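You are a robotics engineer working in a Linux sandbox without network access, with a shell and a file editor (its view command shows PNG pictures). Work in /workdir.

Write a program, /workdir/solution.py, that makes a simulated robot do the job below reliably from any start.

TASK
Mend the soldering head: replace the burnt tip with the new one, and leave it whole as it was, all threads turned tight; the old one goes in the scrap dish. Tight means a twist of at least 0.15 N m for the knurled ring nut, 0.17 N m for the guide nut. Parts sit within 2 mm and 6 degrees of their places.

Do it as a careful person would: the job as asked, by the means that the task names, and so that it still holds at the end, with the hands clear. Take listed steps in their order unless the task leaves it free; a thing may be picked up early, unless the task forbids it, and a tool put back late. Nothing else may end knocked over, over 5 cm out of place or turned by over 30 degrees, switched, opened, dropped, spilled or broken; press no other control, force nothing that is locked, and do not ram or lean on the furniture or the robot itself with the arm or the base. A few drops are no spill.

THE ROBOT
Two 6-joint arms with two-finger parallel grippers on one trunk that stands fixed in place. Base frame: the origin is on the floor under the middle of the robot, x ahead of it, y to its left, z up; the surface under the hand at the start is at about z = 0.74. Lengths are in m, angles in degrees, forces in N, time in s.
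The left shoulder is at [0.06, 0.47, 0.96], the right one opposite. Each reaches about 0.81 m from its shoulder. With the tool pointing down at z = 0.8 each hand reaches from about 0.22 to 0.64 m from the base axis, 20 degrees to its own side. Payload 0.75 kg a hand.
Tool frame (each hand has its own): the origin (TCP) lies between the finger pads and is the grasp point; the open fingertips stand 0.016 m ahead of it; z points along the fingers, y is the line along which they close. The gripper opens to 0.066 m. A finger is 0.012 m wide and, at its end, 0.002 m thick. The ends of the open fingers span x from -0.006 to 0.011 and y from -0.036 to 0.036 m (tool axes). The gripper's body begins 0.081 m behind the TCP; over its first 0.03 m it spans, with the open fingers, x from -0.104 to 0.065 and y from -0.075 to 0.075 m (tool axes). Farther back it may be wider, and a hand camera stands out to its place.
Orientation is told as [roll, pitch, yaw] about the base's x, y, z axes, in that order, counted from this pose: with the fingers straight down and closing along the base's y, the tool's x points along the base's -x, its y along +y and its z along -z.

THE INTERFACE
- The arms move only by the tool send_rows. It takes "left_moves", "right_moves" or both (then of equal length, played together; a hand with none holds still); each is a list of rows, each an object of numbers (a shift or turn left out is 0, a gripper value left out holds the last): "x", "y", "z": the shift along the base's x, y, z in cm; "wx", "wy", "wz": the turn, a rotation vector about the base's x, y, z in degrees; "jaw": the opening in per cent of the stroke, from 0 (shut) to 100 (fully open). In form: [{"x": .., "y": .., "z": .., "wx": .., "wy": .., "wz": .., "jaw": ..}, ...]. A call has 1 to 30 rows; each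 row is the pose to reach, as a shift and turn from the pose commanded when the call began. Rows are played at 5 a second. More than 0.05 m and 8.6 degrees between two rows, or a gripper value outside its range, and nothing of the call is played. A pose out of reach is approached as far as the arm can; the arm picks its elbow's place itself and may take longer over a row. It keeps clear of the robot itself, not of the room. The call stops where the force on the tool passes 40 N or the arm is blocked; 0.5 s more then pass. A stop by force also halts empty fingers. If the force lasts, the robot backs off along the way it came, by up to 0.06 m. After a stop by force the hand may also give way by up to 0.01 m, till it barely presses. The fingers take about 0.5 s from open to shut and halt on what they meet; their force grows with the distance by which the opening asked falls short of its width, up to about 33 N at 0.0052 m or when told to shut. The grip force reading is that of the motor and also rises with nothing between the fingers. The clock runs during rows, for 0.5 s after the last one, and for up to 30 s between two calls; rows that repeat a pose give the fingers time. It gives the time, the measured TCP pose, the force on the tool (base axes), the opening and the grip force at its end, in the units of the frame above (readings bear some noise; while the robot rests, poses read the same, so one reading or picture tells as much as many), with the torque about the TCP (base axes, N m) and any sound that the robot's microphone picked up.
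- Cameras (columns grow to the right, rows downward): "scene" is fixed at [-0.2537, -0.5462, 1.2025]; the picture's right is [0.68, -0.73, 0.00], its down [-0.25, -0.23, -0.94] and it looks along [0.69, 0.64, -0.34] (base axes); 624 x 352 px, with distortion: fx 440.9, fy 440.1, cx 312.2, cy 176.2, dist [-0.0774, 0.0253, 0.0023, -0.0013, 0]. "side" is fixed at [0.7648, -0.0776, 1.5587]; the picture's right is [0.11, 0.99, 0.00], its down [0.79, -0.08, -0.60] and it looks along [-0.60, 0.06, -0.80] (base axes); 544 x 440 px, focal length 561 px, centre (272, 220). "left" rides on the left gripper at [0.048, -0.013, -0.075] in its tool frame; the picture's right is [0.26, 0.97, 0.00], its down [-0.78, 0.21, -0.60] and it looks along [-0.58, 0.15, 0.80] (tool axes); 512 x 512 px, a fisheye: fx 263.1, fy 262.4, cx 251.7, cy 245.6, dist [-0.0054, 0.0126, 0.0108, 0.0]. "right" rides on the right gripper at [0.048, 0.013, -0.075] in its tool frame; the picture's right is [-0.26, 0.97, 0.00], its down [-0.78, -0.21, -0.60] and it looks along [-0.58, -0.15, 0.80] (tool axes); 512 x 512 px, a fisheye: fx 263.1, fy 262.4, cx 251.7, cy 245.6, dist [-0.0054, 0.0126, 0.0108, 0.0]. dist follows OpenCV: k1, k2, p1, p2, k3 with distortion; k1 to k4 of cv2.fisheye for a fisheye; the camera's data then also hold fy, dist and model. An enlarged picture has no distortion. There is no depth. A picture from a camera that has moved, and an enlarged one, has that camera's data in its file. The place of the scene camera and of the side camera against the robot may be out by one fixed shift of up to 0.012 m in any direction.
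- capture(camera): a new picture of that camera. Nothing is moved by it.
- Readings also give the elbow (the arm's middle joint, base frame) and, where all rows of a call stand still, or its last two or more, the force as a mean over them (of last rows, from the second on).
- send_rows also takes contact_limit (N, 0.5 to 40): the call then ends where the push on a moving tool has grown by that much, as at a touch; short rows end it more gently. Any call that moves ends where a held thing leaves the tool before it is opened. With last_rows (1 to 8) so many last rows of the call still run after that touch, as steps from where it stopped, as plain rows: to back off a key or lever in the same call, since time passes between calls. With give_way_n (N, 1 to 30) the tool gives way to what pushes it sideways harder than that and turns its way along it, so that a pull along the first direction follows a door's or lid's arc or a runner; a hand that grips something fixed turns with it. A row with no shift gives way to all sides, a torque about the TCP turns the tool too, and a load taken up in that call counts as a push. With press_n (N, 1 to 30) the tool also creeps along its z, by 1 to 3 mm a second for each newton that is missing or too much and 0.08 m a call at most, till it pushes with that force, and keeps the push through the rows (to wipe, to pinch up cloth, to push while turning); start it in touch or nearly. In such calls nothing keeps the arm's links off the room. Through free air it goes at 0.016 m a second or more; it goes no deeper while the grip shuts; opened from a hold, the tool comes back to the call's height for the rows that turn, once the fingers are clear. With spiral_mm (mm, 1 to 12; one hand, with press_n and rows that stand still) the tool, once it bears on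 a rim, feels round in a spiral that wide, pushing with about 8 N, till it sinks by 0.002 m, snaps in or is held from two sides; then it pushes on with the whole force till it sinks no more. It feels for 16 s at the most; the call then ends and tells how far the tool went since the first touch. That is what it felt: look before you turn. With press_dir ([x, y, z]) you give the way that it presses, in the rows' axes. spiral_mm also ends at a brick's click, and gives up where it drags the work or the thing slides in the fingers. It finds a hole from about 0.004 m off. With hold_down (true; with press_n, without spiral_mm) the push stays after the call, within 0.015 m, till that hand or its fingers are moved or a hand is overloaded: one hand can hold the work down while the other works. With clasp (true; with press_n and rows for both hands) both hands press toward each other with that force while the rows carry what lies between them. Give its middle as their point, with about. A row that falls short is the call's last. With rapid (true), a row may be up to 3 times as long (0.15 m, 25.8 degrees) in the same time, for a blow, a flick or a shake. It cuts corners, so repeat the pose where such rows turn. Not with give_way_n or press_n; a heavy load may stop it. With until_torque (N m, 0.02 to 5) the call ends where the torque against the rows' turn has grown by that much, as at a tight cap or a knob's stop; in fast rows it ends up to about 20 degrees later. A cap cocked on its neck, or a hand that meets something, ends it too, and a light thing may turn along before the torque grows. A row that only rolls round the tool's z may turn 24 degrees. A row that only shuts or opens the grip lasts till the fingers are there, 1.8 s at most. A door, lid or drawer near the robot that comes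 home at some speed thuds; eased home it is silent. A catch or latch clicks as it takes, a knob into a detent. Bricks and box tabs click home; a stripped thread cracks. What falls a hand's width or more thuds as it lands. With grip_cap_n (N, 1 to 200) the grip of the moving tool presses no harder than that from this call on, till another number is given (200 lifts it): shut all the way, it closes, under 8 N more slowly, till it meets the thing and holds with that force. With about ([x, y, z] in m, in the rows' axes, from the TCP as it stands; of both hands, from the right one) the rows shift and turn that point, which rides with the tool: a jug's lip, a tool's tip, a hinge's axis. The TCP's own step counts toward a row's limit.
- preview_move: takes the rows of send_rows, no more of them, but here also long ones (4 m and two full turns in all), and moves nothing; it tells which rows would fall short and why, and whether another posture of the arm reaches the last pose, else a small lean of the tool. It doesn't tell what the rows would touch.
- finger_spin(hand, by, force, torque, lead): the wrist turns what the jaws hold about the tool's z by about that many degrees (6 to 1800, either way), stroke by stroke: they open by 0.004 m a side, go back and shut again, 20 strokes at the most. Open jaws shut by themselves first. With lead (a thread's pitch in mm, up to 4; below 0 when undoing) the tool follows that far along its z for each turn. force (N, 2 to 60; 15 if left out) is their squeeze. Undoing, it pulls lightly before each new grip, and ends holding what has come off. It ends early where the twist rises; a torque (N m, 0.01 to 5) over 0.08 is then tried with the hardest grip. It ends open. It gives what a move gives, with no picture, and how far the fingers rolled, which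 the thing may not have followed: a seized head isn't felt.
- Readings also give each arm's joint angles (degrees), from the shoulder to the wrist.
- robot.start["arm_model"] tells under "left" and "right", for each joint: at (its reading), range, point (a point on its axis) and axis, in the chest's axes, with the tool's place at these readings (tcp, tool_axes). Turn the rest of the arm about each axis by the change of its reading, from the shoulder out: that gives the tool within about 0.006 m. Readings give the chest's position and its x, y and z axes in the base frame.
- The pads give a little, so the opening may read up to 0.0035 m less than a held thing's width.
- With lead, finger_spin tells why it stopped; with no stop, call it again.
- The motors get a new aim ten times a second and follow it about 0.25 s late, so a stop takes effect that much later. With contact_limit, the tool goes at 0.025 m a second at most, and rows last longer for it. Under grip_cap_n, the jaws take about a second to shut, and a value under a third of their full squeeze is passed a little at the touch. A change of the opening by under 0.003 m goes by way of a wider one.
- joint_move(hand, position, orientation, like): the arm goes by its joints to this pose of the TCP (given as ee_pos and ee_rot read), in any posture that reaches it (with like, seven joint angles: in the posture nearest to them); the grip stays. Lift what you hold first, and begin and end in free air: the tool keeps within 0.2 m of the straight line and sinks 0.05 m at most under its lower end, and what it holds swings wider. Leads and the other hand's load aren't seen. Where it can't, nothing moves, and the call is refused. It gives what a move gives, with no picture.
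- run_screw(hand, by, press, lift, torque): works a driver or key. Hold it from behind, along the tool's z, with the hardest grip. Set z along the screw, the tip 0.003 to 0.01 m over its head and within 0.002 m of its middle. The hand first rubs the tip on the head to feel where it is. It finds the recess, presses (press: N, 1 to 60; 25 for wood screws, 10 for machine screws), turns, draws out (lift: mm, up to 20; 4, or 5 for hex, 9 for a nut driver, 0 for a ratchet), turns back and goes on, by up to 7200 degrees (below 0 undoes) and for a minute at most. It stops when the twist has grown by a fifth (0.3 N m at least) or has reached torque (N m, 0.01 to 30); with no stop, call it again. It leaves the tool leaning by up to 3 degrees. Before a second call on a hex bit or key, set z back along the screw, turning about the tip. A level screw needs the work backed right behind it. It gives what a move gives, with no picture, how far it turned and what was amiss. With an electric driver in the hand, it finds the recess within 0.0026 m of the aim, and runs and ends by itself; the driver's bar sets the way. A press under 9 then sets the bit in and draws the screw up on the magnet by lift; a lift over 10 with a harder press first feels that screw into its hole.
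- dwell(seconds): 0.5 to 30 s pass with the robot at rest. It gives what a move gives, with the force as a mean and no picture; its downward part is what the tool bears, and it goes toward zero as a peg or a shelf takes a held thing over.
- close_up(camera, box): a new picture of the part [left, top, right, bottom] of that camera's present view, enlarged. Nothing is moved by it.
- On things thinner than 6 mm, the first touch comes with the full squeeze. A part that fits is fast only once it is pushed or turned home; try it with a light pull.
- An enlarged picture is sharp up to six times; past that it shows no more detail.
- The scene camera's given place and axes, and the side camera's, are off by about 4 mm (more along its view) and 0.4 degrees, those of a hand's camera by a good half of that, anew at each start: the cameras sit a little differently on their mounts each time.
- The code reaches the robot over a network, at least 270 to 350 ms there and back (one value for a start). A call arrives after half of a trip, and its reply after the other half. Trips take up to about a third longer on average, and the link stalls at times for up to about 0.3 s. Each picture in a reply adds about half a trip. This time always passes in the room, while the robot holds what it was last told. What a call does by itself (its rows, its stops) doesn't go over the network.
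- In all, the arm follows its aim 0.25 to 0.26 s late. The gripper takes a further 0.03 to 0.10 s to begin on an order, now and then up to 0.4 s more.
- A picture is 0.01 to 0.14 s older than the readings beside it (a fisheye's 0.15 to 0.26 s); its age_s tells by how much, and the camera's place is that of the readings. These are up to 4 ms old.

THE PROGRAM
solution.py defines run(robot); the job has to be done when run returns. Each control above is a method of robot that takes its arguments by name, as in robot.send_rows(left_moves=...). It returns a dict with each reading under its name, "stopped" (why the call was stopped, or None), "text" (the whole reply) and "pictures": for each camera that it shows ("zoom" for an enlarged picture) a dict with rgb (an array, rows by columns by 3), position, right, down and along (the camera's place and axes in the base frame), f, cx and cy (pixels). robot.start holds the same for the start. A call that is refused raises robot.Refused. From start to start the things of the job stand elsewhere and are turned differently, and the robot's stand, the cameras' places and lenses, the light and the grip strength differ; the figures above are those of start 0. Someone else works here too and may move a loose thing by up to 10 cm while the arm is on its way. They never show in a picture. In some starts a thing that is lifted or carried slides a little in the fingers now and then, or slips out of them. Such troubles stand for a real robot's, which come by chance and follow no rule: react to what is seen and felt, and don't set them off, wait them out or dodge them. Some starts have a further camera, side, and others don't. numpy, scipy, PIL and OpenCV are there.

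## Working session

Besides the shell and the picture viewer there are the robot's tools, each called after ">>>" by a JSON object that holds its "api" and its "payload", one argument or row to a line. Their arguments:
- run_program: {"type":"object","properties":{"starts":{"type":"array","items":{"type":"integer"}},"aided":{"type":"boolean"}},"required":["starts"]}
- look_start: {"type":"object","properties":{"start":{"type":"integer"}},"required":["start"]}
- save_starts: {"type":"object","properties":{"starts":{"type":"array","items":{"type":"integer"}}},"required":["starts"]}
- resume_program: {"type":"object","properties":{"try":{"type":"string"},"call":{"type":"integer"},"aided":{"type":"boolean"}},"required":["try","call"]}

Start 0 reads:
t: 0.0
left_ee_pos: [0.2714, 0.0994, 1.0724]
left_ee_rot: [0.7, 0.3, -0.1]
left_contact_force: [0.2, -0.4, 0.7]
left_wrist_torque: [0.01, 0.0, 0.03]
left_finger_gap: 0.0659
left_gripper_force: 0.1
left_joint angles: [60.3, 14.3, 0.0, 68.8, -0.1, 97.7, 60.1]
left_elbow: [0.1249, 0.3559, 1.2359]
right_ee_pos: [0.3214, -0.1444, 1.0491]
right_ee_rot: [-0.6, 0.5, 0.3]
right_contact_force: [-0.1, -0.5, -0.2]
right_wrist_torque: [-0.04, -0.01, -0.02]
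right_finger_gap: 0.0659
right_gripper_force: 0.0
right_joint angles: [51.2, 12.0, 0.0, 76.5, 0.0, 92.3, 50.9]
right_elbow: [0.136, -0.376, 1.2411]
chest position: [-0.0001, -0.0001, 0.9601]
chest axes: [[1.0, 0.0, 0.0], [0.0, 1.0, 0.0], [0.0, 0.0, 1.0]]
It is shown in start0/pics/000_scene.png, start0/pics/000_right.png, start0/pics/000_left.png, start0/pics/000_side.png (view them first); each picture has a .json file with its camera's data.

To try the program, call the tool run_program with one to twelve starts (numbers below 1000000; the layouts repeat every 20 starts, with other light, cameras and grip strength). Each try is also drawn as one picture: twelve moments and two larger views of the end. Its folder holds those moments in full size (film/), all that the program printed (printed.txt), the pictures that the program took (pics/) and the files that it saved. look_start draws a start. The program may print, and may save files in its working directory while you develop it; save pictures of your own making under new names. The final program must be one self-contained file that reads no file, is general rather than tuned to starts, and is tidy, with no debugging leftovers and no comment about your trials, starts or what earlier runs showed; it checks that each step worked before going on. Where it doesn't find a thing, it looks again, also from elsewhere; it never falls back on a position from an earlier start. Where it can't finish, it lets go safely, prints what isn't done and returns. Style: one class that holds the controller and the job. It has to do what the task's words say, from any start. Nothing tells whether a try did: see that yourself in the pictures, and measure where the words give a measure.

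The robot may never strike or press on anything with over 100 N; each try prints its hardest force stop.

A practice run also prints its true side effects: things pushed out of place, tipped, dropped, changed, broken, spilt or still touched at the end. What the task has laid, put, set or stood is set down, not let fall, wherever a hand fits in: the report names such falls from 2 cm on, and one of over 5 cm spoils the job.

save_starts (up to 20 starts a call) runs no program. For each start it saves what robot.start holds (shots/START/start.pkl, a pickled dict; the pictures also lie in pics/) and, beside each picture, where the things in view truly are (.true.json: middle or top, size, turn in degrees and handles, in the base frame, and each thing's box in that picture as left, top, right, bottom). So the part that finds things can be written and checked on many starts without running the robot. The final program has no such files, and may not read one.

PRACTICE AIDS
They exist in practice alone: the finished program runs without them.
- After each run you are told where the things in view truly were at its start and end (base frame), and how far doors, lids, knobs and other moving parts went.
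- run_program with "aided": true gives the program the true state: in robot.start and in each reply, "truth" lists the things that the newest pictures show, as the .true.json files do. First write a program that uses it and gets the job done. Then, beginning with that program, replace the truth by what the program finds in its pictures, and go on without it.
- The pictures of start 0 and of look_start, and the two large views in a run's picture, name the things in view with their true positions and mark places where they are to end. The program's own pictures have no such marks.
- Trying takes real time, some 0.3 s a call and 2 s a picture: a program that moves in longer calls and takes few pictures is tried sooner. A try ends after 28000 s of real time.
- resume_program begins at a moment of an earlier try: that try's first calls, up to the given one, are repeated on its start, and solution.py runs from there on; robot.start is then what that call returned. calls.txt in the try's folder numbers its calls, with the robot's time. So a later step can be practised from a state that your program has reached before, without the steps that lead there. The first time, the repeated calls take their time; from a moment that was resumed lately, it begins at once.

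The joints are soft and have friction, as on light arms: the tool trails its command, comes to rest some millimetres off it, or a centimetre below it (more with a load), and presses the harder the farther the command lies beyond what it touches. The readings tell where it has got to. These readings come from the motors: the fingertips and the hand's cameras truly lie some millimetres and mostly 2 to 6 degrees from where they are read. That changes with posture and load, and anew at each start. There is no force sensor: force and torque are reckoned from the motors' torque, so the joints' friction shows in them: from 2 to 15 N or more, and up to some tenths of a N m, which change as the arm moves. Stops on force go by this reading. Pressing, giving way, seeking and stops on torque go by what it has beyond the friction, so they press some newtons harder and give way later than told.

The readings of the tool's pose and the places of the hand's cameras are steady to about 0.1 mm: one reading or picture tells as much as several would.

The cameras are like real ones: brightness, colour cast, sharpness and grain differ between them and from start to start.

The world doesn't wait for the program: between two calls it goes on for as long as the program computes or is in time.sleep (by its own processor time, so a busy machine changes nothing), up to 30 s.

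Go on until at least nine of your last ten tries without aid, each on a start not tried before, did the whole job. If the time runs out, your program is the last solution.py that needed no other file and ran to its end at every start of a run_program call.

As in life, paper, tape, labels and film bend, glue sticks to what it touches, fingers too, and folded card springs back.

```bash
cd /workdir; ls -laR . | head -50; cat start0/pics/*.json; nproc; free -g; python3 -c "import sys,numpy,scipy,cv2,PIL;print(sys.version,numpy.__version__,scipy.__version__,cv2.__version__)"
```

```text
.:
total 16
drwxr-xr-x  4 agent agent 4096 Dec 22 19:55 .
drwxr-xr-x 22 root  root  4096 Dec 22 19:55 ..
drwxr-xr-x  2 agent agent 4096 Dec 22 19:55 pics
drwxr-xr-x  3 agent agent 4096 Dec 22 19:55 start0

./pics:
total 8
drwxr-xr-x 2 agent agent 4096 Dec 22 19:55 .
drwxr-xr-x 4 agent agent 4096 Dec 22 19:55 ..

./start0:
total 12
drwxr-xr-x 3 agent agent 4096 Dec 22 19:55 .
drwxr-xr-x 4 agent agent 4096 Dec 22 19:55 ..
drwxr-xr-x 2 agent agent 4096 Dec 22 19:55 pics

./start0/pics:
total 1424
drwxr-xr-x 2 agent agent   4096 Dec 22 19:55 .
drwxr-xr-x 3 agent agent   4096 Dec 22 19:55 ..
-rw-r--r-- 1 agent agent    270 Jan  1  1970 000_left.json
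-rw-r--r-- 1 agent agent 345372 Jan  1  1970 000_left.png
-rw-r--r-- 1 agent agent    271 Jan  1  1970 000_right.json
-rw-r--r-- 1 agent agent 393145 Jan  1  1970 000_right.png
-rw-r--r-- 1 agent agent    278 Jan  1  1970 000_scene.json
-rw-r--r-- 1 agent agent 336560 Jan  1  1970 000_scene.png
-rw-r--r-- 1 agent agent    197 Jan  1  1970 000_side.json
-rw-r--r-- 1 agent agent 349691 Jan  1  1970 000_side.png
{"position": [0.2239, 0.086, 1.1478], "right": [-0.2549, 0.9669, 0.0114], "down": [0.7788, 0.1983, 0.5952], "along": [0.5732, 0.1606, -0.8035], "f": 263.1, "cx": 251.7, "cy": 245.6, "fy": 262.4, "dist": [-0.0054, 0.0126, 0.0108, 0.0], "model": "fisheye", "age_s": 0.174}{"position": [0.274, -0.1311, 1.1243], "right": [0.2497, 0.9683, -0.0139], "down": [0.7817, -0.193, 0.5931], "along": [0.5715, -0.159, -0.8051], "f": 263.1, "cx": 251.7, "cy": 245.6, "fy": 262.4, "dist": [-0.0054, 0.0126, 0.0108, 0.0], "model": "fisheye", "age_s": 0.212}{"position": [-0.2537, -0.5462, 1.2025], "right": [0.6818, -0.7315, 0.0], "down": [-0.2521, -0.235, -0.9387], "along": [0.6867, 0.6401, -0.3447], "f": 440.9, "cx": 312.2, "cy": 176.2, "fy": 440.1, "dist": [-0.0774, 0.0253, 0.0023, -0.0013, 0], "model": "radial", "age_s": 0.043}{"position": [0.7648, -0.0776, 1.5587], "right": [0.1061, 0.9944, 0.0], "down": [0.7938, -0.0847, -0.6022], "along": [-0.5988, 0.0639, -0.7983], "f": 560.8, "cx": 272.0, "cy": 220.0, "age_s": 0.02}2
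               total        used        free      shared  buff/cache   available
Mem:               3           0           3           0           0           3
Swap:              0           0           0
3.13.15 (main, Aug  5 2026, 12:25:43) [GCC 15.3.0] 2.3.5 1.16.1 4.12.0
```

View /workdir/start0/pics/000_scene.png

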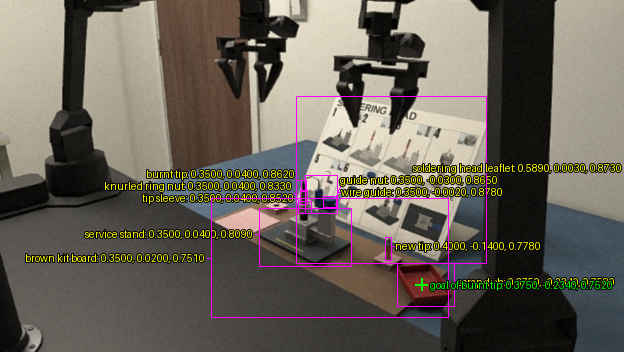

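View /workdir/start0/pics/000_right.png

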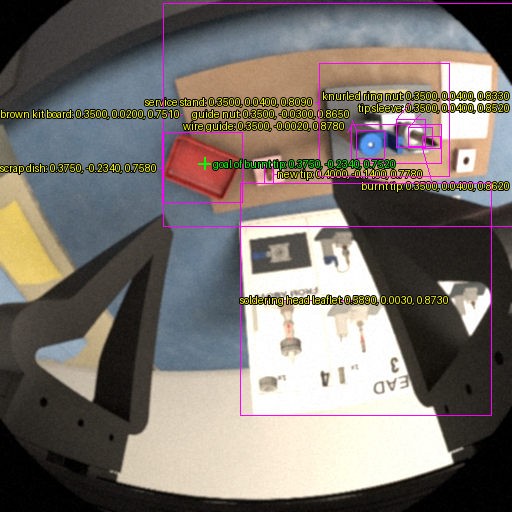

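View /workdir/start0/pics/000_left.png

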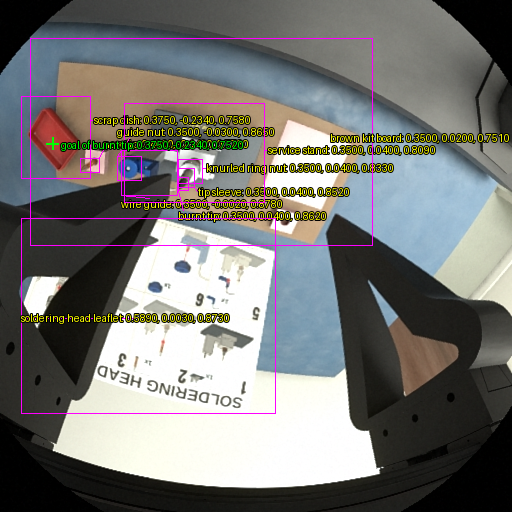

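View /workdir/start0/pics/000_side.png

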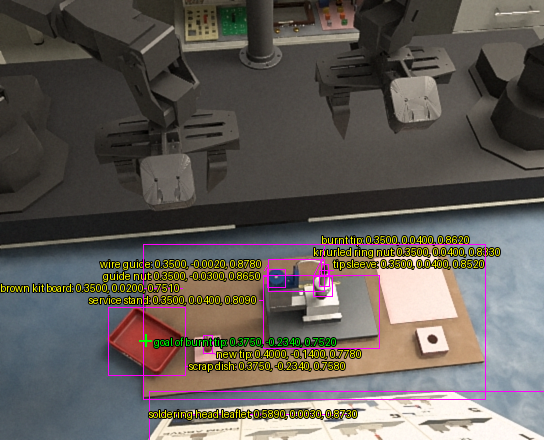

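>>> {"api": "save_starts", "payload": {
  "starts": [0,1,2,3,4,5,6,7,8,9,10,11,12,13,14,15,16,17,18,19]
}}

```text
shots/0: start.pkl, pics/000_scene.true.json, pics/000_right.true.json, pics/000_left.true.json, pics/000_side.true.json
shots/1: start.pkl, pics/000_scene.true.json, pics/000_right.true.json, pics/000_left.true.json, pics/000_side.true.json
shots/2: start.pkl, pics/000_scene.true.json, pics/000_right.true.json, pics/000_left.true.json, pics/000_side.true.json
shots/3: start.pkl, pics/000_scene.true.json, pics/000_right.true.json, pics/000_left.true.json, pics/000_side.true.json
shots/4: start.pkl, pics/000_scene.true.json, pics/000_right.true.json, pics/000_left.true.json, pics/000_side.true.json
shots/5: start.pkl, pics/000_scene.true.json, pics/000_right.true.json, pics/000_left.true.json, pics/000_side.true.json
shots/6: start.pkl, pics/000_scene.true.json, pics/000_right.true.json, pics/000_left.true.json, pics/000_side.true.json
shots/7: start.pkl, pics/000_scene.true.json, pics/000_right.true.json, pics/000_left.true.json, pics/000_side.true.json
shots/8: start.pkl, pics/000_scene.true.json, pics/000_right.true.json, pics/000_left.true.json, pics/000_side.true.json
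shots/9: start.pkl, pics/000_scene.true.json, pics/000_right.true.json, pics/000_left.true.json, pics/000_side.true.json
shots/10: start.pkl, pics/000_scene.true.json, pics/000_right.true.json, pics/000_left.true.json, pics/000_side.true.json
shots/11: start.pkl, pics/000_scene.true.json, pics/000_right.true.json, pics/000_left.true.json, pics/000_side.true.json
shots/12: start.pkl, pics/000_scene.true.json, pics/000_right.true.json, pics/000_left.true.json, pics/000_side.true.json
shots/13: start.pkl, pics/000_scene.true.json, pics/000_right.true.json, pics/000_left.true.json, pics/000_side.true.json
shots/14: start.pkl, pics/000_scene.true.json, pics/000_right.true.json, pics/000_left.true.json, pics/000_side.true.json
shots/15: start.pkl, pics/000_scene.true.json, pics/000_right.true.json, pics/000_left.true.json, pics/000_side.true.json
shots/16: start.pkl, pics/000_scene.true.json, pics/000_right.true.json, pics/000_left.true.json, pics/000_side.true.json
shots/17: start.pkl, pics/000_scene.true.json, pics/000_right.true.json, pics/000_left.true.json, pics/000_side.true.json
shots/18: start.pkl, pics/000_scene.true.json, pics/000_right.true.json, pics/000_left.true.json, pics/000_side.true.json
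shots/19: start.pkl, pics/000_scene.true.json, pics/000_right.true.json, pics/000_left.true.json, pics/000_side.true.json
```

```bash
cd /workdir; ls -R shots/0; cat shots/0/pics/000_scene.true.json; echo; python3 -c "
import pickle,pprint
d=pickle.load(open('shots/0/start.pkl','rb'))
for k,v in d.items():
    if k=='pictures':
        for c,p in v.items(): print(c,{a:(b if a!='rgb' else b.shape) for a,b in p.items()})
    else: print(k, ':', v)
"
```

```text
shots/0:
pics
start.pkl

shots/0/pics:
000_left.json
000_left.png
000_left.true.json
000_right.json
000_right.png
000_right.true.json
000_scene.json
000_scene.png
000_scene.true.json
000_side.json
000_side.png
000_side.true.json
{"time_s": 0.0, "things": [{"name": "new tip", "centre": [0.4, -0.14, 0.778], "size": [0.012, 0.012, 0.06], "yaw": -90.0, "tilt": 0, "foot_top_z": [0.748, 0.808], "box": [385, 237, 391, 260]}, {"name": "tip sleeve", "centre": [0.35, 0.04, 0.852], "size": [0.015, 0.014, 0.036], "yaw": -90.0, "tilt": 0, "foot_top_z": [0.834, 0.87], "box": [300, 190, 307, 204]}, {"name": "wire guide", "centre": [0.35, -0.002, 0.878], "size": [0.079, 0.018, 0.06], "yaw": -90.0, "tilt": 0, "foot_top_z": [0.848, 0.908], "box": [305, 175, 337, 213]}, {"name": "knurled ring nut", "centre": [0.35, 0.04, 0.833], "size": [0.026, 0.025, 0.016], "yaw": -90.0, "tilt": 0, "foot_top_z": [0.825, 0.841], "box": [298, 201, 311, 213]}, {"name": "guide nut", "centre": [0.35, -0.03, 0.865], "size": [0.025, 0.024, 0.014], "yaw": -90.0, "tilt": 0, "foot_top_z": [0.858, 0.872], "box": [323, 196, 336, 207]}, {"name": "burnt tip", "centre": [0.35, 0.04, 0.862], "size": [0.012, 0.012, 0.06], "yaw": -90.0, "tilt": 0, "foot_top_z": [0.832, 0.892], "box": [301, 180, 306, 191]}, {"name": "scrap dish", "top": [0.375, -0.234, 0.752], "size":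 [0.092, 0.062], "yaw": 52.0}, {"name": "scrap dish", "centre": [0.375, -0.234, 0.758], "size": [0.1, 0.07, 0.02], "yaw": 52.0, "tilt": 0, "foot_top_z": [0.748, 0.768], "box": [397, 263, 454, 306]}, {"name": "service stand", "centre": [0.35, 0.04, 0.809], "size": [0.17, 0.11, 0.122], "yaw": -90.0, "tilt": 0, "foot_top_z": [0.748, 0.87], "box": [259, 208, 351, 266]}, {"name": "brown kit board", "centre": [0.35, 0.02, 0.751], "size": [0.52, 0.22, 0.022], "yaw": -90.0, "tilt": 0, "foot_top_z": [0.74, 0.762], "box": [211, 198, 448, 317]}, {"name": "soldering head leaflet", "centre": [0.589, 0.003, 0.873], "size": [0.42, 0.193, 0.265], "yaw": -92.0, "tilt": 0, "foot_top_z": [0.74, 1.005], "box": [296, 96, 486, 263]}]}
stopped : None
text : t: 0.0
left_ee_pos: [0.2714, 0.0994, 1.0724]
left_ee_rot: [0.7, 0.3, -0.1]
left_contact_force: [0.2, -0.4, 0.7]
left_wrist_torque: [0.01, 0.0, 0.03]
left_finger_gap: 0.0659
left_gripper_force: 0.1
left_joint angles: [60.3, 14.3, 0.0, 68.8, -0.1, 97.7, 60.1]
left_elbow: [0.1249, 0.3559, 1.2359]
right_ee_pos: [0.3214, -0.1444, 1.0491]
right_ee_rot: [-0.6, 0.5, 0.3]
right_contact_force: [-0.1, -0.5, -0.2]
right_wrist_torque: [-0.04, -0.01, -0.02]
right_finger_gap: 0.0659
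right_gripper_force: 0.0
right_joint angles: [51.2, 12.0, 0.0, 76.5, 0.0, 92.3, 50.9]
right_elbow: [0.136, -0.376, 1.2411]
chest position: [-0.0001, -0.0001, 0.9601]
chest axes: [[1.0, 0.0, 0.0], [0.0, 1.0, 0.0], [0.0, 0.0, 1.0]]
t : 0.0
left_ee_pos : [0.2714, 0.0994, 1.0724]
left_ee_rot : [0.7, 0.3, -0.1]
left_contact_force : [0.2, -0.4, 0.7]
left_wrist_torque : [0.01, 0.0, 0.03]
left_finger_gap : 0.0659
left_gripper_force : 0.1
left_joint angles : [60.3, 14.3, 0.0, 68.8, -0.1, 97.7, 60.1]
left_elbow : [0.1249, 0.3559, 1.2359]
right_ee_pos : [0.3214, -0.1444, 1.0491]
right_ee_rot : [-0.6, 0.5, 0.3]
right_contact_force : [-0.1, -0.5, -0.2]
right_wrist_torque : [-0.04, -0.01, -0.02]
right_finger_gap : 0.0659
right_gripper_force : 0.0
right_joint angles : [51.2, 12.0, 0.0, 76.5, 0.0, 92.3, 50.9]
right_elbow : [0.136, -0.376, 1.2411]
chest position : [-0.0001, -0.0001, 0.9601]
chest axes : [[1.0, 0.0, 0.0], [0.0, 1.0, 0.0], [0.0, 0.0, 1.0]]
scene {'position': array([-0.2537, -0.5462,  1.2025]), 'right': array([ 0.6818, -0.7315,  0.    ]), 'down': array([-0.2521, -0.235 , -0.9387]), 'along': array([ 0.6867,  0.6401, -0.3447]), 'f': 440.9, 'cx': 312.2, 'cy': 176.2, 'fy': 440.1, 'dist': array([-0.0774,  0.0253,  0.0023, -0.0013,  0.    ]), 'model': 'radial', 'age_s': 0.043, 'rgb': (352, 624, 3)}
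right {'position': array([ 0.274 , -0.1311,  1.1243]), 'right': array([ 0.2497,  0.9683, -0.0139]), 'down': array([ 0.7817, -0.193 ,  0.5931]), 'along': array([ 0.5715, -0.159 , -0.8051]), 'f': 263.1, 'cx': 251.7, 'cy': 245.6, 'fy': 262.4, 'dist': array([-0.0054,  0.0126,  0.0108,  0.    ]), 'model': 'fisheye', 'age_s': 0.212, 'rgb': (512, 512, 3)}
left {'position': array([0.2239, 0.086 , 1.1478]), 'right': array([-0.2549,  0.9669,  0.0114]), 'down': array([0.7788, 0.1983, 0.5952]), 'along': array([ 0.5732,  0.1606, -0.8035]), 'f': 263.1, 'cx': 251.7, 'cy': 245.6, 'fy': 262.4, 'dist': array([-0.0054,  0.0126,  0.0108,  0.    ]), 'model': 'fisheye', 'age_s': 0.174, 'rgb': (512, 512, 3)}
side {'position': array([ 0.7648, -0.0776,  1.5587]), 'right': array([0.1061, 0.9944, 0.    ]), 'down': array([ 0.7938, -0.0847, -0.6022]), 'along': array([-0.5988,  0.0639, -0.7983]), 'f': 560.8, 'cx': 272.0, 'cy': 220.0, 'age_s': 0.02, 'rgb': (440, 544, 3)}
arm_model : {'left': {'at': [60.34, 14.26, 0.0, 68.84, -0.07, 97.65, 60.15], 'range': [[-175.0, 175.0], [-104.0, 70.0], [0.0, 0.0], [2.0, 178.0], [-175.0, 175.0], [-105.0, 126.0], [-175.0, 175.0]], 'point': [[0.06, 0.47, -0.0481], [0.06, 0.47, 0.0], [0.06, 0.47, 0.0], [0.1251, 0.3556, 0.2761], [0.2234, 0.1831, 0.3001], [0.2725, 0.0969, 0.3121], [0.272, 0.0981, 0.2074]], 'axis': [[0.0, 0.0, -1.0], [0.8689, 0.4949, 0.0], [0.0, 0.0, 0.0], [0.8689, 0.4949, 0.0], [-0.4913, 0.8626, -0.1201], [0.8689, 0.495, 0.0012], [0.0054, -0.012, 0.9999]], 'slides': [False, False, False, False, False, False, False], 'tcp': [0.2715, 0.0993, 0.1124], 'tool_axes': [[-1.0, 0.0023, 0.0047], [0.0023, 0.9999, 0.012], [-0.0046, 0.012, -0.9999]]}, 'right': {'at': [51.21, 11.98, 0.0, 76.51, -0.01, 92.32, 50.86], 'range': [[-175.0, 175.0], [-104.0, 70.0], [0.0, 0.0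], [2.0, 178.0], [-175.0, 175.0], [-105.0, 126.0], [-175.0, 175.0]], 'point': [[0.06, -0.47, -0.048], [0.06, -0.47, 0.0], [0.06, -0.47, 0.0], [0.1355, -0.3761, 0.2811], [0.2608, -0.2202, 0.2864], [0.3234, -0.1423, 0.289], [0.3225, -0.1435, 0.1843]], 'axis': [[0.0, 0.0, 1.0], [-0.7794, 0.6265, 0.0], [0.0, 0.0, 0.0], [-0.7794, 0.6265, 0.0], [0.6262, 0.7792, 0.0264], [-0.7794, 0.6265, -0.0002], [-0.0087, -0.0111, -0.9999]], 'slides': [False, False, False, False, False, False, False], 'tcp': [0.3217, -0.1445, 0.0893], 'tool_axes': [[-1.0, -0.0053, 0.0079], [-0.0054, 0.9999, -0.0111], [-0.0079, -0.0111, -0.9999]]}}
```

```bash
cd /workdir; python3 -c "
import pickle,json,glob
for s in range(20):
    d=pickle.load(open(f'shots/{s}/start.pkl','rb'))
    th={}
    for c in ['scene','side','left','right']:
        try:
            for t in json.load(open(f'shots/{s}/pics/000_{c}.true.json'))['things']:
                if 'centre' in t: th[t['name']]=t
        except FileNotFoundError: pass
    print(s,[k for k in d['pictures']] if 'pictures' in d else None,d['left_ee_pos'],d['right_ee_pos'],d['chest position'])
    for n,t in sorted(th.items()): print('    ',n,t['centre'],t['size'],t['yaw'],t['foot_top_z'])
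"
```

```text
0 ['scene', 'right', 'left', 'side'] [0.2714, 0.0994, 1.0724] [0.3214, -0.1444, 1.0491] [-0.0001, -0.0001, 0.9601]
     brown kit board [0.35, 0.02, 0.751] [0.52, 0.22, 0.022] -90.0 [0.74, 0.762]
     burnt tip [0.35, 0.04, 0.862] [0.012, 0.012, 0.06] -90.0 [0.832, 0.892]
     guide nut [0.35, -0.03, 0.865] [0.025, 0.024, 0.014] -90.0 [0.858, 0.872]
     knurled ring nut [0.35, 0.04, 0.833] [0.026, 0.025, 0.016] -90.0 [0.825, 0.841]
     new tip [0.4, -0.14, 0.778] [0.012, 0.012, 0.06] -90.0 [0.748, 0.808]
     scrap dish [0.375, -0.234, 0.758] [0.1, 0.07, 0.02] 52.0 [0.748, 0.768]
     service stand [0.35, 0.04, 0.809] [0.17, 0.11, 0.122] -90.0 [0.748, 0.87]
     soldering head leaflet [0.589, 0.003, 0.873] [0.42, 0.193, 0.265] -92.0 [0.74, 1.005]
     tip sleeve [0.35, 0.04, 0.852] [0.015, 0.014, 0.036] -90.0 [0.834, 0.87]
     wire guide [0.35, -0.002, 0.878] [0.079, 0.018, 0.06] -90.0 [0.848, 0.908]
1 ['scene', 'right', 'left', 'side'] [0.3384, 0.098, 1.0008] [0.3204, -0.1482, 1.0485] [-0.0, 0.0, 0.96]
     brown kit board [0.4, 0.02, 0.751] [0.52, 0.22, 0.022] -90.0 [0.74, 0.762]
     burnt tip [0.4, 0.04, 0.862] [0.012, 0.012, 0.06] -90.0 [0.832, 0.892]
     guide nut [0.4, -0.03, 0.865] [0.025, 0.024, 0.014] -90.0 [0.858, 0.872]
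     knurled ring nut [0.4, 0.04, 0.833] [0.026, 0.025, 0.016] -90.0 [0.825, 0.841]
     new tip [0.45, -0.14, 0.778] [0.012, 0.012, 0.06] -90.0 [0.748, 0.808]
     scrap dish [0.435, -0.218, 0.758] [0.1, 0.07, 0.02] 25.0 [0.748, 0.768]
     service stand [0.4, 0.04, 0.809] [0.17, 0.11, 0.122] -90.0 [0.748, 0.87]
     soldering head leaflet [0.687, -0.016, 0.873] [0.42, 0.193, 0.265] -81.0 [0.74, 1.005]
     tip sleeve [0.4, 0.04, 0.852] [0.015, 0.014, 0.036] -90.0 [0.834, 0.87]
     wire guide [0.4, -0.002, 0.878] [0.079, 0.018, 0.06] -90.0 [0.848, 0.908]
2 ['scene', 'right', 'left', 'side'] [0.4173, 0.2395, 1.0014] [0.2734, -0.0909, 1.0674] [-0.0001, 0.0002, 0.9599]
     brown kit board [0.35, 0.07, 0.751] [0.52, 0.22, 0.022] -90.0 [0.74, 0.762]
     burnt tip [0.35, 0.09, 0.862] [0.012, 0.012, 0.06] -90.0 [0.832, 0.892]
     guide nut [0.35, 0.02, 0.865] [0.025, 0.024, 0.014] -90.0 [0.858, 0.872]
     knurled ring nut [0.35, 0.09, 0.833] [0.026, 0.025, 0.016] -90.0 [0.825, 0.841]
     new tip [0.4, -0.09, 0.778] [0.012, 0.012, 0.06] -90.0 [0.748, 0.808]
     scrap dish [0.33, -0.123, 0.758] [0.1, 0.07, 0.02] 86.0 [0.748, 0.768]
     service stand [0.35, 0.09, 0.809] [0.17, 0.11, 0.122] -90.0 [0.748, 0.87]
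     soldering head leaflet [0.613, -0.011, 0.873] [0.42, 0.193, 0.265] -93.0 [0.74, 1.005]
     tip sleeve [0.35, 0.09, 0.852] [0.015, 0.014, 0.036] -90.0 [0.834, 0.87]
     wire guide [0.35, 0.048, 0.878] [0.079, 0.018, 0.06] -90.0 [0.848, 0.908]
3 ['scene', 'right', 'left', 'side'] [0.3996, 0.4056, 1.0757] [0.2881, 0.0099, 0.9997] [0.0, 0.0, 0.96]
     brown kit board [0.35, 0.22, 0.751] [0.52, 0.22, 0.022] -90.0 [0.74, 0.762]
     burnt tip [0.35, 0.24, 0.862] [0.012, 0.012, 0.06] -90.0 [0.832, 0.892]
     guide nut [0.35, 0.17, 0.865] [0.025, 0.024, 0.014] -90.0 [0.858, 0.872]
     knurled ring nut [0.35, 0.24, 0.833] [0.026, 0.025, 0.016] -90.0 [0.825, 0.841]
     new tip [0.4, 0.06, 0.778] [0.012, 0.012, 0.06] -90.0 [0.748, 0.808]
     scrap dish [0.409, -0.041, 0.758] [0.1, 0.07, 0.02] 127.0 [0.74, 0.776]
     service stand [0.35, 0.24, 0.809] [0.17, 0.11, 0.122] -90.0 [0.748, 0.87]
     soldering head leaflet [0.636, 0.157, 0.873] [0.42, 0.193, 0.265] -99.0 [0.74, 1.005]
     tip sleeve [0.35, 0.24, 0.852] [0.015, 0.014, 0.036] -90.0 [0.834, 0.87]
     wire guide [0.35, 0.198, 0.878] [0.079, 0.018, 0.06] -90.0 [0.848, 0.908]
4 ['scene', 'right', 'left', 'side'] [0.3093, 0.1721, 1.0946] [0.3285, -0.1277, 1.0009] [-0.0, -0.0001, 0.96]
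     brown kit board [0.4, 0.07, 0.751] [0.52, 0.22, 0.022] -90.0 [0.74, 0.762]
     burnt tip [0.4, 0.09, 0.862] [0.012, 0.012, 0.06] -90.0 [0.832, 0.892]
     guide nut [0.4, 0.02, 0.865] [0.025, 0.024, 0.014] -90.0 [0.858, 0.872]
     knurled ring nut [0.4, 0.09, 0.833] [0.026, 0.025, 0.016] -90.0 [0.825, 0.841]
     new tip [0.45, -0.09, 0.778] [0.012, 0.012, 0.06] -90.0 [0.748, 0.808]
     scrap dish [0.456, -0.182, 0.758] [0.1, 0.07, 0.02] 94.0 [0.748, 0.768]
     service stand [0.4, 0.09, 0.809] [0.17, 0.11, 0.122] -90.0 [0.748, 0.87]
     soldering head leaflet [0.679, 0.054, 0.873] [0.42, 0.193, 0.265] -97.0 [0.74, 1.005]
     tip sleeve [0.4, 0.09, 0.852] [0.015, 0.014, 0.036] -90.0 [0.834, 0.87]
     wire guide [0.4, 0.048, 0.878] [0.079, 0.018, 0.06] -90.0 [0.848, 0.908]
5 ['scene', 'right', 'left', 'side'] [0.3239, 0.1409, 1.0544] [0.3409, -0.0889, 1.0004] [0.0, 0.0001, 0.9602]
     brown kit board [0.4, 0.07, 0.751] [0.52, 0.22, 0.022] -90.0 [0.74, 0.762]
     burnt tip [0.4, 0.09, 0.862] [0.012, 0.012, 0.06] -90.0 [0.832, 0.892]
     guide nut [0.4, 0.02, 0.865] [0.025, 0.024, 0.014] -90.0 [0.858, 0.872]
     knurled ring nut [0.4, 0.09, 0.833] [0.026, 0.025, 0.016] -90.0 [0.825, 0.841]
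     new tip [0.45, -0.09, 0.778] [0.012, 0.012, 0.06] -90.0 [0.748, 0.808]
     scrap dish [0.371, -0.079, 0.758] [0.1, 0.07, 0.02] 75.0 [0.748, 0.768]
     service stand [0.4, 0.09, 0.809] [0.17, 0.11, 0.122] -90.0 [0.748, 0.87]
     soldering head leaflet [0.667, 0.134, 0.873] [0.42, 0.193, 0.265] -92.0 [0.74, 1.005]
     tip sleeve [0.4, 0.09, 0.852] [0.015, 0.014, 0.036] -90.0 [0.834, 0.87]
     wire guide [0.4, 0.048, 0.878] [0.079, 0.018, 0.06] -90.0 [0.848, 0.908]
6 ['scene', 'right', 'left', 'side'] [0.374, 0.3158, 1.0405] [0.2881, -0.0124, 1.0506] [-0.0, 0.0, 0.96]
     brown kit board [0.4, 0.17, 0.751] [0.52, 0.22, 0.022] -90.0 [0.74, 0.762]
     burnt tip [0.4, 0.19, 0.862] [0.012, 0.012, 0.06] -90.0 [0.832, 0.892]
     guide nut [0.4, 0.12, 0.865] [0.025, 0.024, 0.014] -90.0 [0.858, 0.872]
     knurled ring nut [0.4, 0.19, 0.833] [0.026, 0.025, 0.016] -90.0 [0.825, 0.841]
     new tip [0.45, 0.01, 0.778] [0.012, 0.012, 0.06] -90.0 [0.748, 0.808]
     scrap dish [0.355, 0.005, 0.758] [0.1, 0.07, 0.02] -90.0 [0.748, 0.768]
     service stand [0.4, 0.19, 0.809] [0.17, 0.11, 0.122] -90.0 [0.748, 0.87]
     soldering head leaflet [0.667, 0.091, 0.873] [0.42, 0.193, 0.265] -85.0 [0.74, 1.005]
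     tip sleeve [0.4, 0.19, 0.852] [0.015, 0.014, 0.036] -90.0 [0.834, 0.87]
     wire guide [0.4, 0.148, 0.878] [0.079, 0.018, 0.06] -90.0 [0.848, 0.908]
7 ['scene', 'right', 'left', 'side'] [0.3425, 0.2388, 1.0624] [0.2839, -0.0497, 1.0707] [0.0001, -0.0, 0.9599]
     brown kit board [0.4, 0.17, 0.751] [0.52, 0.22, 0.022] -90.0 [0.74, 0.762]
     burnt tip [0.4, 0.19, 0.862] [0.012, 0.012, 0.06] -90.0 [0.832, 0.892]
     guide nut [0.4, 0.12, 0.865] [0.025, 0.024, 0.014] -90.0 [0.858, 0.872]
     knurled ring nut [0.4, 0.19, 0.833] [0.026, 0.025, 0.016] -90.0 [0.825, 0.841]
     new tip [0.45, 0.01, 0.778] [0.012, 0.012, 0.06] -90.0 [0.748, 0.808]
     scrap dish [0.434, -0.064, 0.758] [0.1, 0.07, 0.02] 10.0 [0.748, 0.768]
     service stand [0.4, 0.19, 0.809] [0.17, 0.11, 0.122] -90.0 [0.748, 0.87]
     soldering head leaflet [0.679, 0.164, 0.873] [0.42, 0.193, 0.265] -103.0 [0.74, 1.005]
     tip sleeve [0.4, 0.19, 0.852] [0.015, 0.014, 0.036] -90.0 [0.834, 0.87]
     wire guide [0.4, 0.148, 0.878] [0.079, 0.018, 0.06] -90.0 [0.848, 0.908]
8 ['scene', 'right', 'left', 'side'] [0.3686, 0.196, 1.0326] [0.3488, -0.0549, 1.0353] [-0.0001, -0.0, 0.9601]
     brown kit board [0.35, 0.12, 0.751] [0.52, 0.22, 0.022] -90.0 [0.74, 0.762]
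     burnt tip [0.35, 0.14, 0.862] [0.012, 0.012, 0.06] -90.0 [0.832, 0.892]
     guide nut [0.35, 0.07, 0.865] [0.025, 0.024, 0.014] -90.0 [0.858, 0.872]
     knurled ring nut [0.35, 0.14, 0.833] [0.026, 0.025, 0.016] -90.0 [0.825, 0.841]
     new tip [0.4, -0.04, 0.778] [0.012, 0.012, 0.06] -90.0 [0.748, 0.808]
     scrap dish [0.4, -0.138, 0.758] [0.1, 0.07, 0.02] 88.0 [0.748, 0.768]
     service stand [0.35, 0.14, 0.809] [0.17, 0.11, 0.122] -90.0 [0.748, 0.87]
     soldering head leaflet [0.6, 0.072, 0.873] [0.42, 0.193, 0.265] -86.0 [0.74, 1.005]
     tip sleeve [0.35, 0.14, 0.852] [0.015, 0.014, 0.036] -90.0 [0.834, 0.87]
     wire guide [0.35, 0.098, 0.878] [0.079, 0.018, 0.06] -90.0 [0.848, 0.908]
9 ['scene', 'right', 'left', 'side'] [0.3229, 0.1431, 1.002] [0.3373, -0.1033, 1.0261] [0.0001, -0.0001, 0.9601]
     brown kit board [0.4, 0.07, 0.751] [0.52, 0.22, 0.022] -90.0 [0.74, 0.762]
     burnt tip [0.4, 0.09, 0.862] [0.012, 0.012, 0.06] -90.0 [0.832, 0.892]
     guide nut [0.4, 0.02, 0.865] [0.025, 0.024, 0.014] -90.0 [0.858, 0.872]
     knurled ring nut [0.4, 0.09, 0.833] [0.026, 0.025, 0.016] -90.0 [0.825, 0.841]
     new tip [0.45, -0.09, 0.778] [0.012, 0.012, 0.06] -90.0 [0.748, 0.808]
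     scrap dish [0.365, -0.137, 0.758] [0.1, 0.07, 0.02] 38.0 [0.748, 0.768]
     service stand [0.4, 0.09, 0.809] [0.17, 0.11, 0.122] -90.0 [0.748, 0.87]
     soldering head leaflet [0.625, 0.127, 0.873] [0.42, 0.193, 0.265] -91.0 [0.74, 1.005]
     tip sleeve [0.4, 0.09, 0.852] [0.015, 0.014, 0.036] -90.0 [0.834, 0.87]
     wire guide [0.4, 0.048, 0.878] [0.079, 0.018, 0.06] -90.0 [0.848, 0.908]
10 ['scene', 'right', 'left', 'side'] [0.3785, 0.1751, 1.0013] [0.3349, -0.1103, 1.0007] [0.0002, -0.0, 0.9603]
     brown kit board [0.35, 0.07, 0.751] [0.52, 0.22, 0.022] -90.0 [0.74, 0.762]
     burnt tip [0.35, 0.09, 0.862] [0.012, 0.012, 0.06] -90.0 [0.832, 0.892]
     guide nut [0.35, 0.02, 0.865] [0.025, 0.024, 0.014] -90.0 [0.858, 0.872]
     knurled ring nut [0.35, 0.09, 0.833] [0.026, 0.025, 0.016] -90.0 [0.825, 0.841]
     new tip [0.4, -0.09, 0.778] [0.012, 0.012, 0.06] -90.0 [0.748, 0.808]
     scrap dish [0.332, -0.062, 0.758] [0.1, 0.07, 0.02] -96.0 [0.748, 0.768]
     service stand [0.35, 0.09, 0.809] [0.17, 0.11, 0.122] -90.0 [0.748, 0.87]
     soldering head leaflet [0.604, 0.17, 0.873] [0.42, 0.193, 0.265] -89.0 [0.74, 1.005]
     tip sleeve [0.35, 0.09, 0.852] [0.015, 0.014, 0.036] -90.0 [0.834, 0.87]
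     wire guide [0.35, 0.048, 0.878] [0.079, 0.018, 0.06] -90.0 [0.848, 0.908]
11 ['scene', 'right', 'left', 'side'] [0.3159, 0.1587, 1.0735] [0.3372, -0.1008, 1.0006] [0.0001, 0.0001, 0.9598]
     brown kit board [0.45, 0.07, 0.751] [0.52, 0.22, 0.022] -90.0 [0.74, 0.762]
     burnt tip [0.45, 0.09, 0.862] [0.012, 0.012, 0.06] -90.0 [0.832, 0.892]
     guide nut [0.45, 0.02, 0.865] [0.025, 0.024, 0.014] -90.0 [0.858, 0.872]
     knurled ring nut [0.45, 0.09, 0.833] [0.026, 0.025, 0.016] -90.0 [0.825, 0.841]
     new tip [0.5, -0.09, 0.778] [0.012, 0.012, 0.06] -90.0 [0.748, 0.808]
     scrap dish [0.405, -0.095, 0.758] [0.1, 0.07, 0.02] -90.0 [0.748, 0.768]
     service stand [0.45, 0.09, 0.809] [0.17, 0.11, 0.122] -90.0 [0.748, 0.87]
     soldering head leaflet [0.704, 0.074, 0.873] [0.42, 0.193, 0.265] -83.0 [0.74, 1.005]
     tip sleeve [0.45, 0.09, 0.852] [0.015, 0.014, 0.036] -90.0 [0.834, 0.87]
     wire guide [0.45, 0.048, 0.878] [0.079, 0.018, 0.06] -90.0 [0.848, 0.908]
12 ['scene', 'right', 'left', 'side'] [0.3265, 0.1338, 1.0363] [0.2772, -0.0789, 1.0489] [0.0, -0.0002, 0.9599]
     brown kit board [0.4, 0.07, 0.751] [0.52, 0.22, 0.022] -90.0 [0.74, 0.762]
     burnt tip [0.4, 0.09, 0.862] [0.012, 0.012, 0.06] -90.0 [0.832, 0.892]
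     guide nut [0.4, 0.02, 0.865] [0.025, 0.024, 0.014] -90.0 [0.858, 0.872]
     knurled ring nut [0.4, 0.09, 0.833] [0.026, 0.025, 0.016] -90.0 [0.825, 0.841]
     new tip [0.45, -0.09, 0.778] [0.012, 0.012, 0.06] -90.0 [0.748, 0.808]
     scrap dish [0.355, -0.095, 0.758] [0.1, 0.07, 0.02] -90.0 [0.748, 0.768]
     service stand [0.4, 0.09, 0.809] [0.17, 0.11, 0.122] -90.0 [0.748, 0.87]
     soldering head leaflet [0.704, 0.022, 0.873] [0.42, 0.193, 0.265] -99.0 [0.74, 1.005]
     tip sleeve [0.4, 0.09, 0.852] [0.015, 0.014, 0.036] -90.0 [0.834, 0.87]
     wire guide [0.4, 0.048, 0.878] [0.079, 0.018, 0.06] -90.0 [0.848, 0.908]
13 ['scene', 'right', 'left', 'side'] [0.3113, 0.1668, 1.0684] [0.3314, -0.1202, 1.0011] [-0.0, 0.0001, 0.9599]
     brown kit board [0.4, 0.07, 0.751] [0.52, 0.22, 0.022] -90.0 [0.74, 0.762]
     burnt tip [0.4, 0.09, 0.862] [0.012, 0.012, 0.06] -90.0 [0.832, 0.892]
     guide nut [0.4, 0.02, 0.865] [0.025, 0.024, 0.014] -90.0 [0.858, 0.872]
     knurled ring nut [0.4, 0.09, 0.833] [0.026, 0.025, 0.016] -90.0 [0.825, 0.841]
     new tip [0.45, -0.09, 0.778] [0.012, 0.012, 0.06] -90.0 [0.748, 0.808]
     scrap dish [0.365, -0.113, 0.758] [0.1, 0.07, 0.02] -164.0 [0.748, 0.768]
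     service stand [0.4, 0.09, 0.809] [0.17, 0.11, 0.122] -90.0 [0.748, 0.87]
     soldering head leaflet [0.689, 0.072, 0.873] [0.42, 0.193, 0.265] -89.0 [0.74, 1.005]
     tip sleeve [0.4, 0.09, 0.852] [0.015, 0.014, 0.036] -90.0 [0.834, 0.87]
     wire guide [0.4, 0.048, 0.878] [0.079, 0.018, 0.06] -90.0 [0.848, 0.908]
14 ['scene', 'right', 'left', 'side'] [0.4267, 0.3512, 1.0725] [0.2891, -0.0001, 1.0538] [0.0001, -0.0001, 0.9601]
     brown kit board [0.4, 0.17, 0.751] [0.52, 0.22, 0.022] -90.0 [0.74, 0.762]
     burnt tip [0.4, 0.19, 0.862] [0.012, 0.012, 0.06] -90.0 [0.832, 0.892]
     guide nut [0.4, 0.12, 0.865] [0.025, 0.024, 0.014] -90.0 [0.858, 0.872]
     knurled ring nut [0.4, 0.19, 0.833] [0.026, 0.025, 0.016] -90.0 [0.825, 0.841]
     new tip [0.45, 0.01, 0.778] [0.012, 0.012, 0.06] -90.0 [0.748, 0.808]
     scrap dish [0.355, 0.005, 0.758] [0.1, 0.07, 0.02] -90.0 [0.748, 0.768]
     service stand [0.4, 0.19, 0.809] [0.17, 0.11, 0.122] -90.0 [0.748, 0.87]
     soldering head leaflet [0.654, 0.208, 0.873] [0.42, 0.193, 0.265] -97.0 [0.74, 1.005]
     tip sleeve [0.4, 0.19, 0.852] [0.015, 0.014, 0.036] -90.0 [0.834, 0.87]
     wire guide [0.4, 0.148, 0.878] [0.079, 0.018, 0.06] -90.0 [0.848, 0.908]
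15 ['scene', 'right', 'left', 'side'] [0.3961, 0.3418, 1.044] [0.2885, -0.0085, 1.056] [-0.0002, -0.0002, 0.9599]
     brown kit board [0.4, 0.17, 0.751] [0.52, 0.22, 0.022] -90.0 [0.74, 0.762]
     burnt tip [0.4, 0.19, 0.862] [0.012, 0.012, 0.06] -90.0 [0.832, 0.892]
     guide nut [0.4, 0.12, 0.865] [0.025, 0.024, 0.014] -90.0 [0.858, 0.872]
     knurled ring nut [0.4, 0.19, 0.833] [0.026, 0.025, 0.016] -90.0 [0.825, 0.841]
     new tip [0.45, 0.01, 0.778] [0.012, 0.012, 0.06] -90.0 [0.748, 0.808]
     scrap dish [0.367, 0.006, 0.758] [0.1, 0.07, 0.02] 28.0 [0.748, 0.768]
     service stand [0.4, 0.19, 0.809] [0.17, 0.11, 0.122] -90.0 [0.748, 0.87]
     soldering head leaflet [0.689, 0.165, 0.873] [0.42, 0.193, 0.265] -94.0 [0.74, 1.005]
     tip sleeve [0.4, 0.19, 0.852] [0.015, 0.014, 0.036] -90.0 [0.834, 0.87]
     wire guide [0.4, 0.148, 0.878] [0.079, 0.018, 0.06] -90.0 [0.848, 0.908]
16 ['scene', 'right', 'left', 'side'] [0.2665, 0.1126, 1.0656] [0.3411, -0.0865, 1.0004] [-0.0, -0.0001, 0.9599]
     brown kit board [0.35, 0.07, 0.751] [0.52, 0.22, 0.022] -90.0 [0.74, 0.762]
     burnt tip [0.35, 0.09, 0.862] [0.012, 0.012, 0.06] -90.0 [0.832, 0.892]
     guide nut [0.35, 0.02, 0.865] [0.025, 0.024, 0.014] -90.0 [0.858, 0.872]
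     knurled ring nut [0.35, 0.09, 0.833] [0.026, 0.025, 0.016] -90.0 [0.825, 0.841]
     new tip [0.4, -0.09, 0.778] [0.012, 0.012, 0.06] -90.0 [0.748, 0.808]
     scrap dish [0.305, -0.095, 0.758] [0.1, 0.07, 0.02] -90.0 [0.748, 0.768]
     service stand [0.35, 0.09, 0.809] [0.17, 0.11, 0.122] -90.0 [0.748, 0.87]
     soldering head leaflet [0.604, -0.021, 0.873] [0.42, 0.193, 0.265] -98.0 [0.74, 1.005]
     tip sleeve [0.35, 0.09, 0.852] [0.015, 0.014, 0.036] -90.0 [0.834, 0.87]
     wire guide [0.35, 0.048, 0.878] [0.079, 0.018, 0.06] -90.0 [0.848, 0.908]
17 ['scene', 'right', 'left', 'side'] [0.3055, 0.1779, 1.0911] [0.3217, -0.1445, 1.0504] [0.0, 0.0, 0.9601]
     brown kit board [0.4, 0.07, 0.751] [0.52, 0.22, 0.022] -90.0 [0.74, 0.762]
     burnt tip [0.4, 0.09, 0.862] [0.012, 0.012, 0.06] -90.0 [0.832, 0.892]
     guide nut [0.4, 0.02, 0.865] [0.025, 0.024, 0.014] -90.0 [0.858, 0.872]
     knurled ring nut [0.4, 0.09, 0.833] [0.026, 0.025, 0.016] -90.0 [0.825, 0.841]
     new tip [0.45, -0.09, 0.778] [0.012, 0.012, 0.06] -90.0 [0.748, 0.808]
     scrap dish [0.402, -0.17, 0.758] [0.1, 0.07, 0.02] 36.0 [0.748, 0.768]
     service stand [0.4, 0.09, 0.809] [0.17, 0.11, 0.122] -90.0 [0.748, 0.87]
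     tip sleeve [0.4, 0.09, 0.852] [0.015, 0.014, 0.036] -90.0 [0.834, 0.87]
     wire guide [0.4, 0.048, 0.878] [0.079, 0.018, 0.06] -90.0 [0.848, 0.908]
18 ['scene', 'right', 'left', 'side'] [0.4022, 0.3285, 1.0922] [0.3488, -0.0484, 1.0359] [0.0001, -0.0001, 0.9601]
     brown kit board [0.35, 0.12, 0.751] [0.52, 0.22, 0.022] -90.0 [0.74, 0.762]
     burnt tip [0.35, 0.14, 0.862] [0.012, 0.012, 0.06] -90.0 [0.832, 0.892]
     guide nut [0.35, 0.07, 0.865] [0.025, 0.024, 0.014] -90.0 [0.858, 0.872]
     knurled ring nut [0.35, 0.14, 0.833] [0.026, 0.025, 0.016] -90.0 [0.825, 0.841]
     new tip [0.4, -0.04, 0.778] [0.012, 0.012, 0.06] -90.0 [0.748, 0.808]
     scrap dish [0.368, -0.134, 0.758] [0.1, 0.07, 0.02] 68.0 [0.748, 0.768]
     service stand [0.35, 0.14, 0.809] [0.17, 0.11, 0.122] -90.0 [0.748, 0.87]
     soldering head leaflet [0.646, 0.043, 0.873] [0.42, 0.193, 0.265] -107.0 [0.74, 1.005]
     tip sleeve [0.35, 0.14, 0.852] [0.015, 0.014, 0.036] -90.0 [0.834, 0.87]
     wire guide [0.35, 0.098, 0.878] [0.079, 0.018, 0.06] -90.0 [0.848, 0.908]
19 ['scene', 'right', 'left', 'side'] [0.3329, 0.2528, 1.0652] [0.2851, -0.0442, 1.0535] [-0.0, -0.0, 0.96]
     brown kit board [0.4, 0.17, 0.751] [0.52, 0.22, 0.022] -90.0 [0.74, 0.762]
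     burnt tip [0.4, 0.19, 0.862] [0.012, 0.012, 0.06] -90.0 [0.832, 0.892]
     guide nut [0.4, 0.12, 0.865] [0.025, 0.024, 0.014] -90.0 [0.858, 0.872]
     knurled ring nut [0.4, 0.19, 0.833] [0.026, 0.025, 0.016] -90.0 [0.825, 0.841]
     new tip [0.45, 0.01, 0.778] [0.012, 0.012, 0.06] -90.0 [0.748, 0.808]
     scrap dish [0.355, 0.005, 0.758] [0.1, 0.07, 0.02] -90.0 [0.748, 0.768]
     service stand [0.4, 0.19, 0.809] [0.17, 0.11, 0.122] -90.0 [0.748, 0.87]
     tip sleeve [0.4, 0.19, 0.852] [0.015, 0.014, 0.036] -90.0 [0.834, 0.87]
     wire guide [0.4, 0.148, 0.878] [0.079, 0.018, 0.06] -90.0 [0.848, 0.908]
```

```bash
cd /workdir; cat > solution.py <<'EOF'
import numpy as np
def run(robot):
    print([m for m in dir(robot) if not m.startswith('_')])
    print(robot.start.get('truth'))
    for cam, box in [('scene',[296,90,490,270]),('scene',[310,95,400,185]),('scene',[390,100,490,200]),('scene',[300,160,400,250]),('scene',[370,180,470,270]),
        ('scene',[255,165,360,270]),('scene',[280,170,345,230]),('side',[250,245,390,355]),('side',[260,250,345,320]),('side',[180,310,250,380]),('side',[370,255,470,370]),('scene',[360,225,410,275]),
        ('left',[60,210,290,420]),('right',[235,200,440,420]),('left',[110,110,230,210]),('right',[330,90,450,180])]:
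        r = robot.close_up(camera=cam, box=box)
        p=r['pictures']['zoom']
        print(cam, box, {k:(v if k!='rgb' else v.shape) for k,v in p.items()}, r['t'] if 't' in r else None)
    print(r['text'])
EOF
```

```text
(no output)
```

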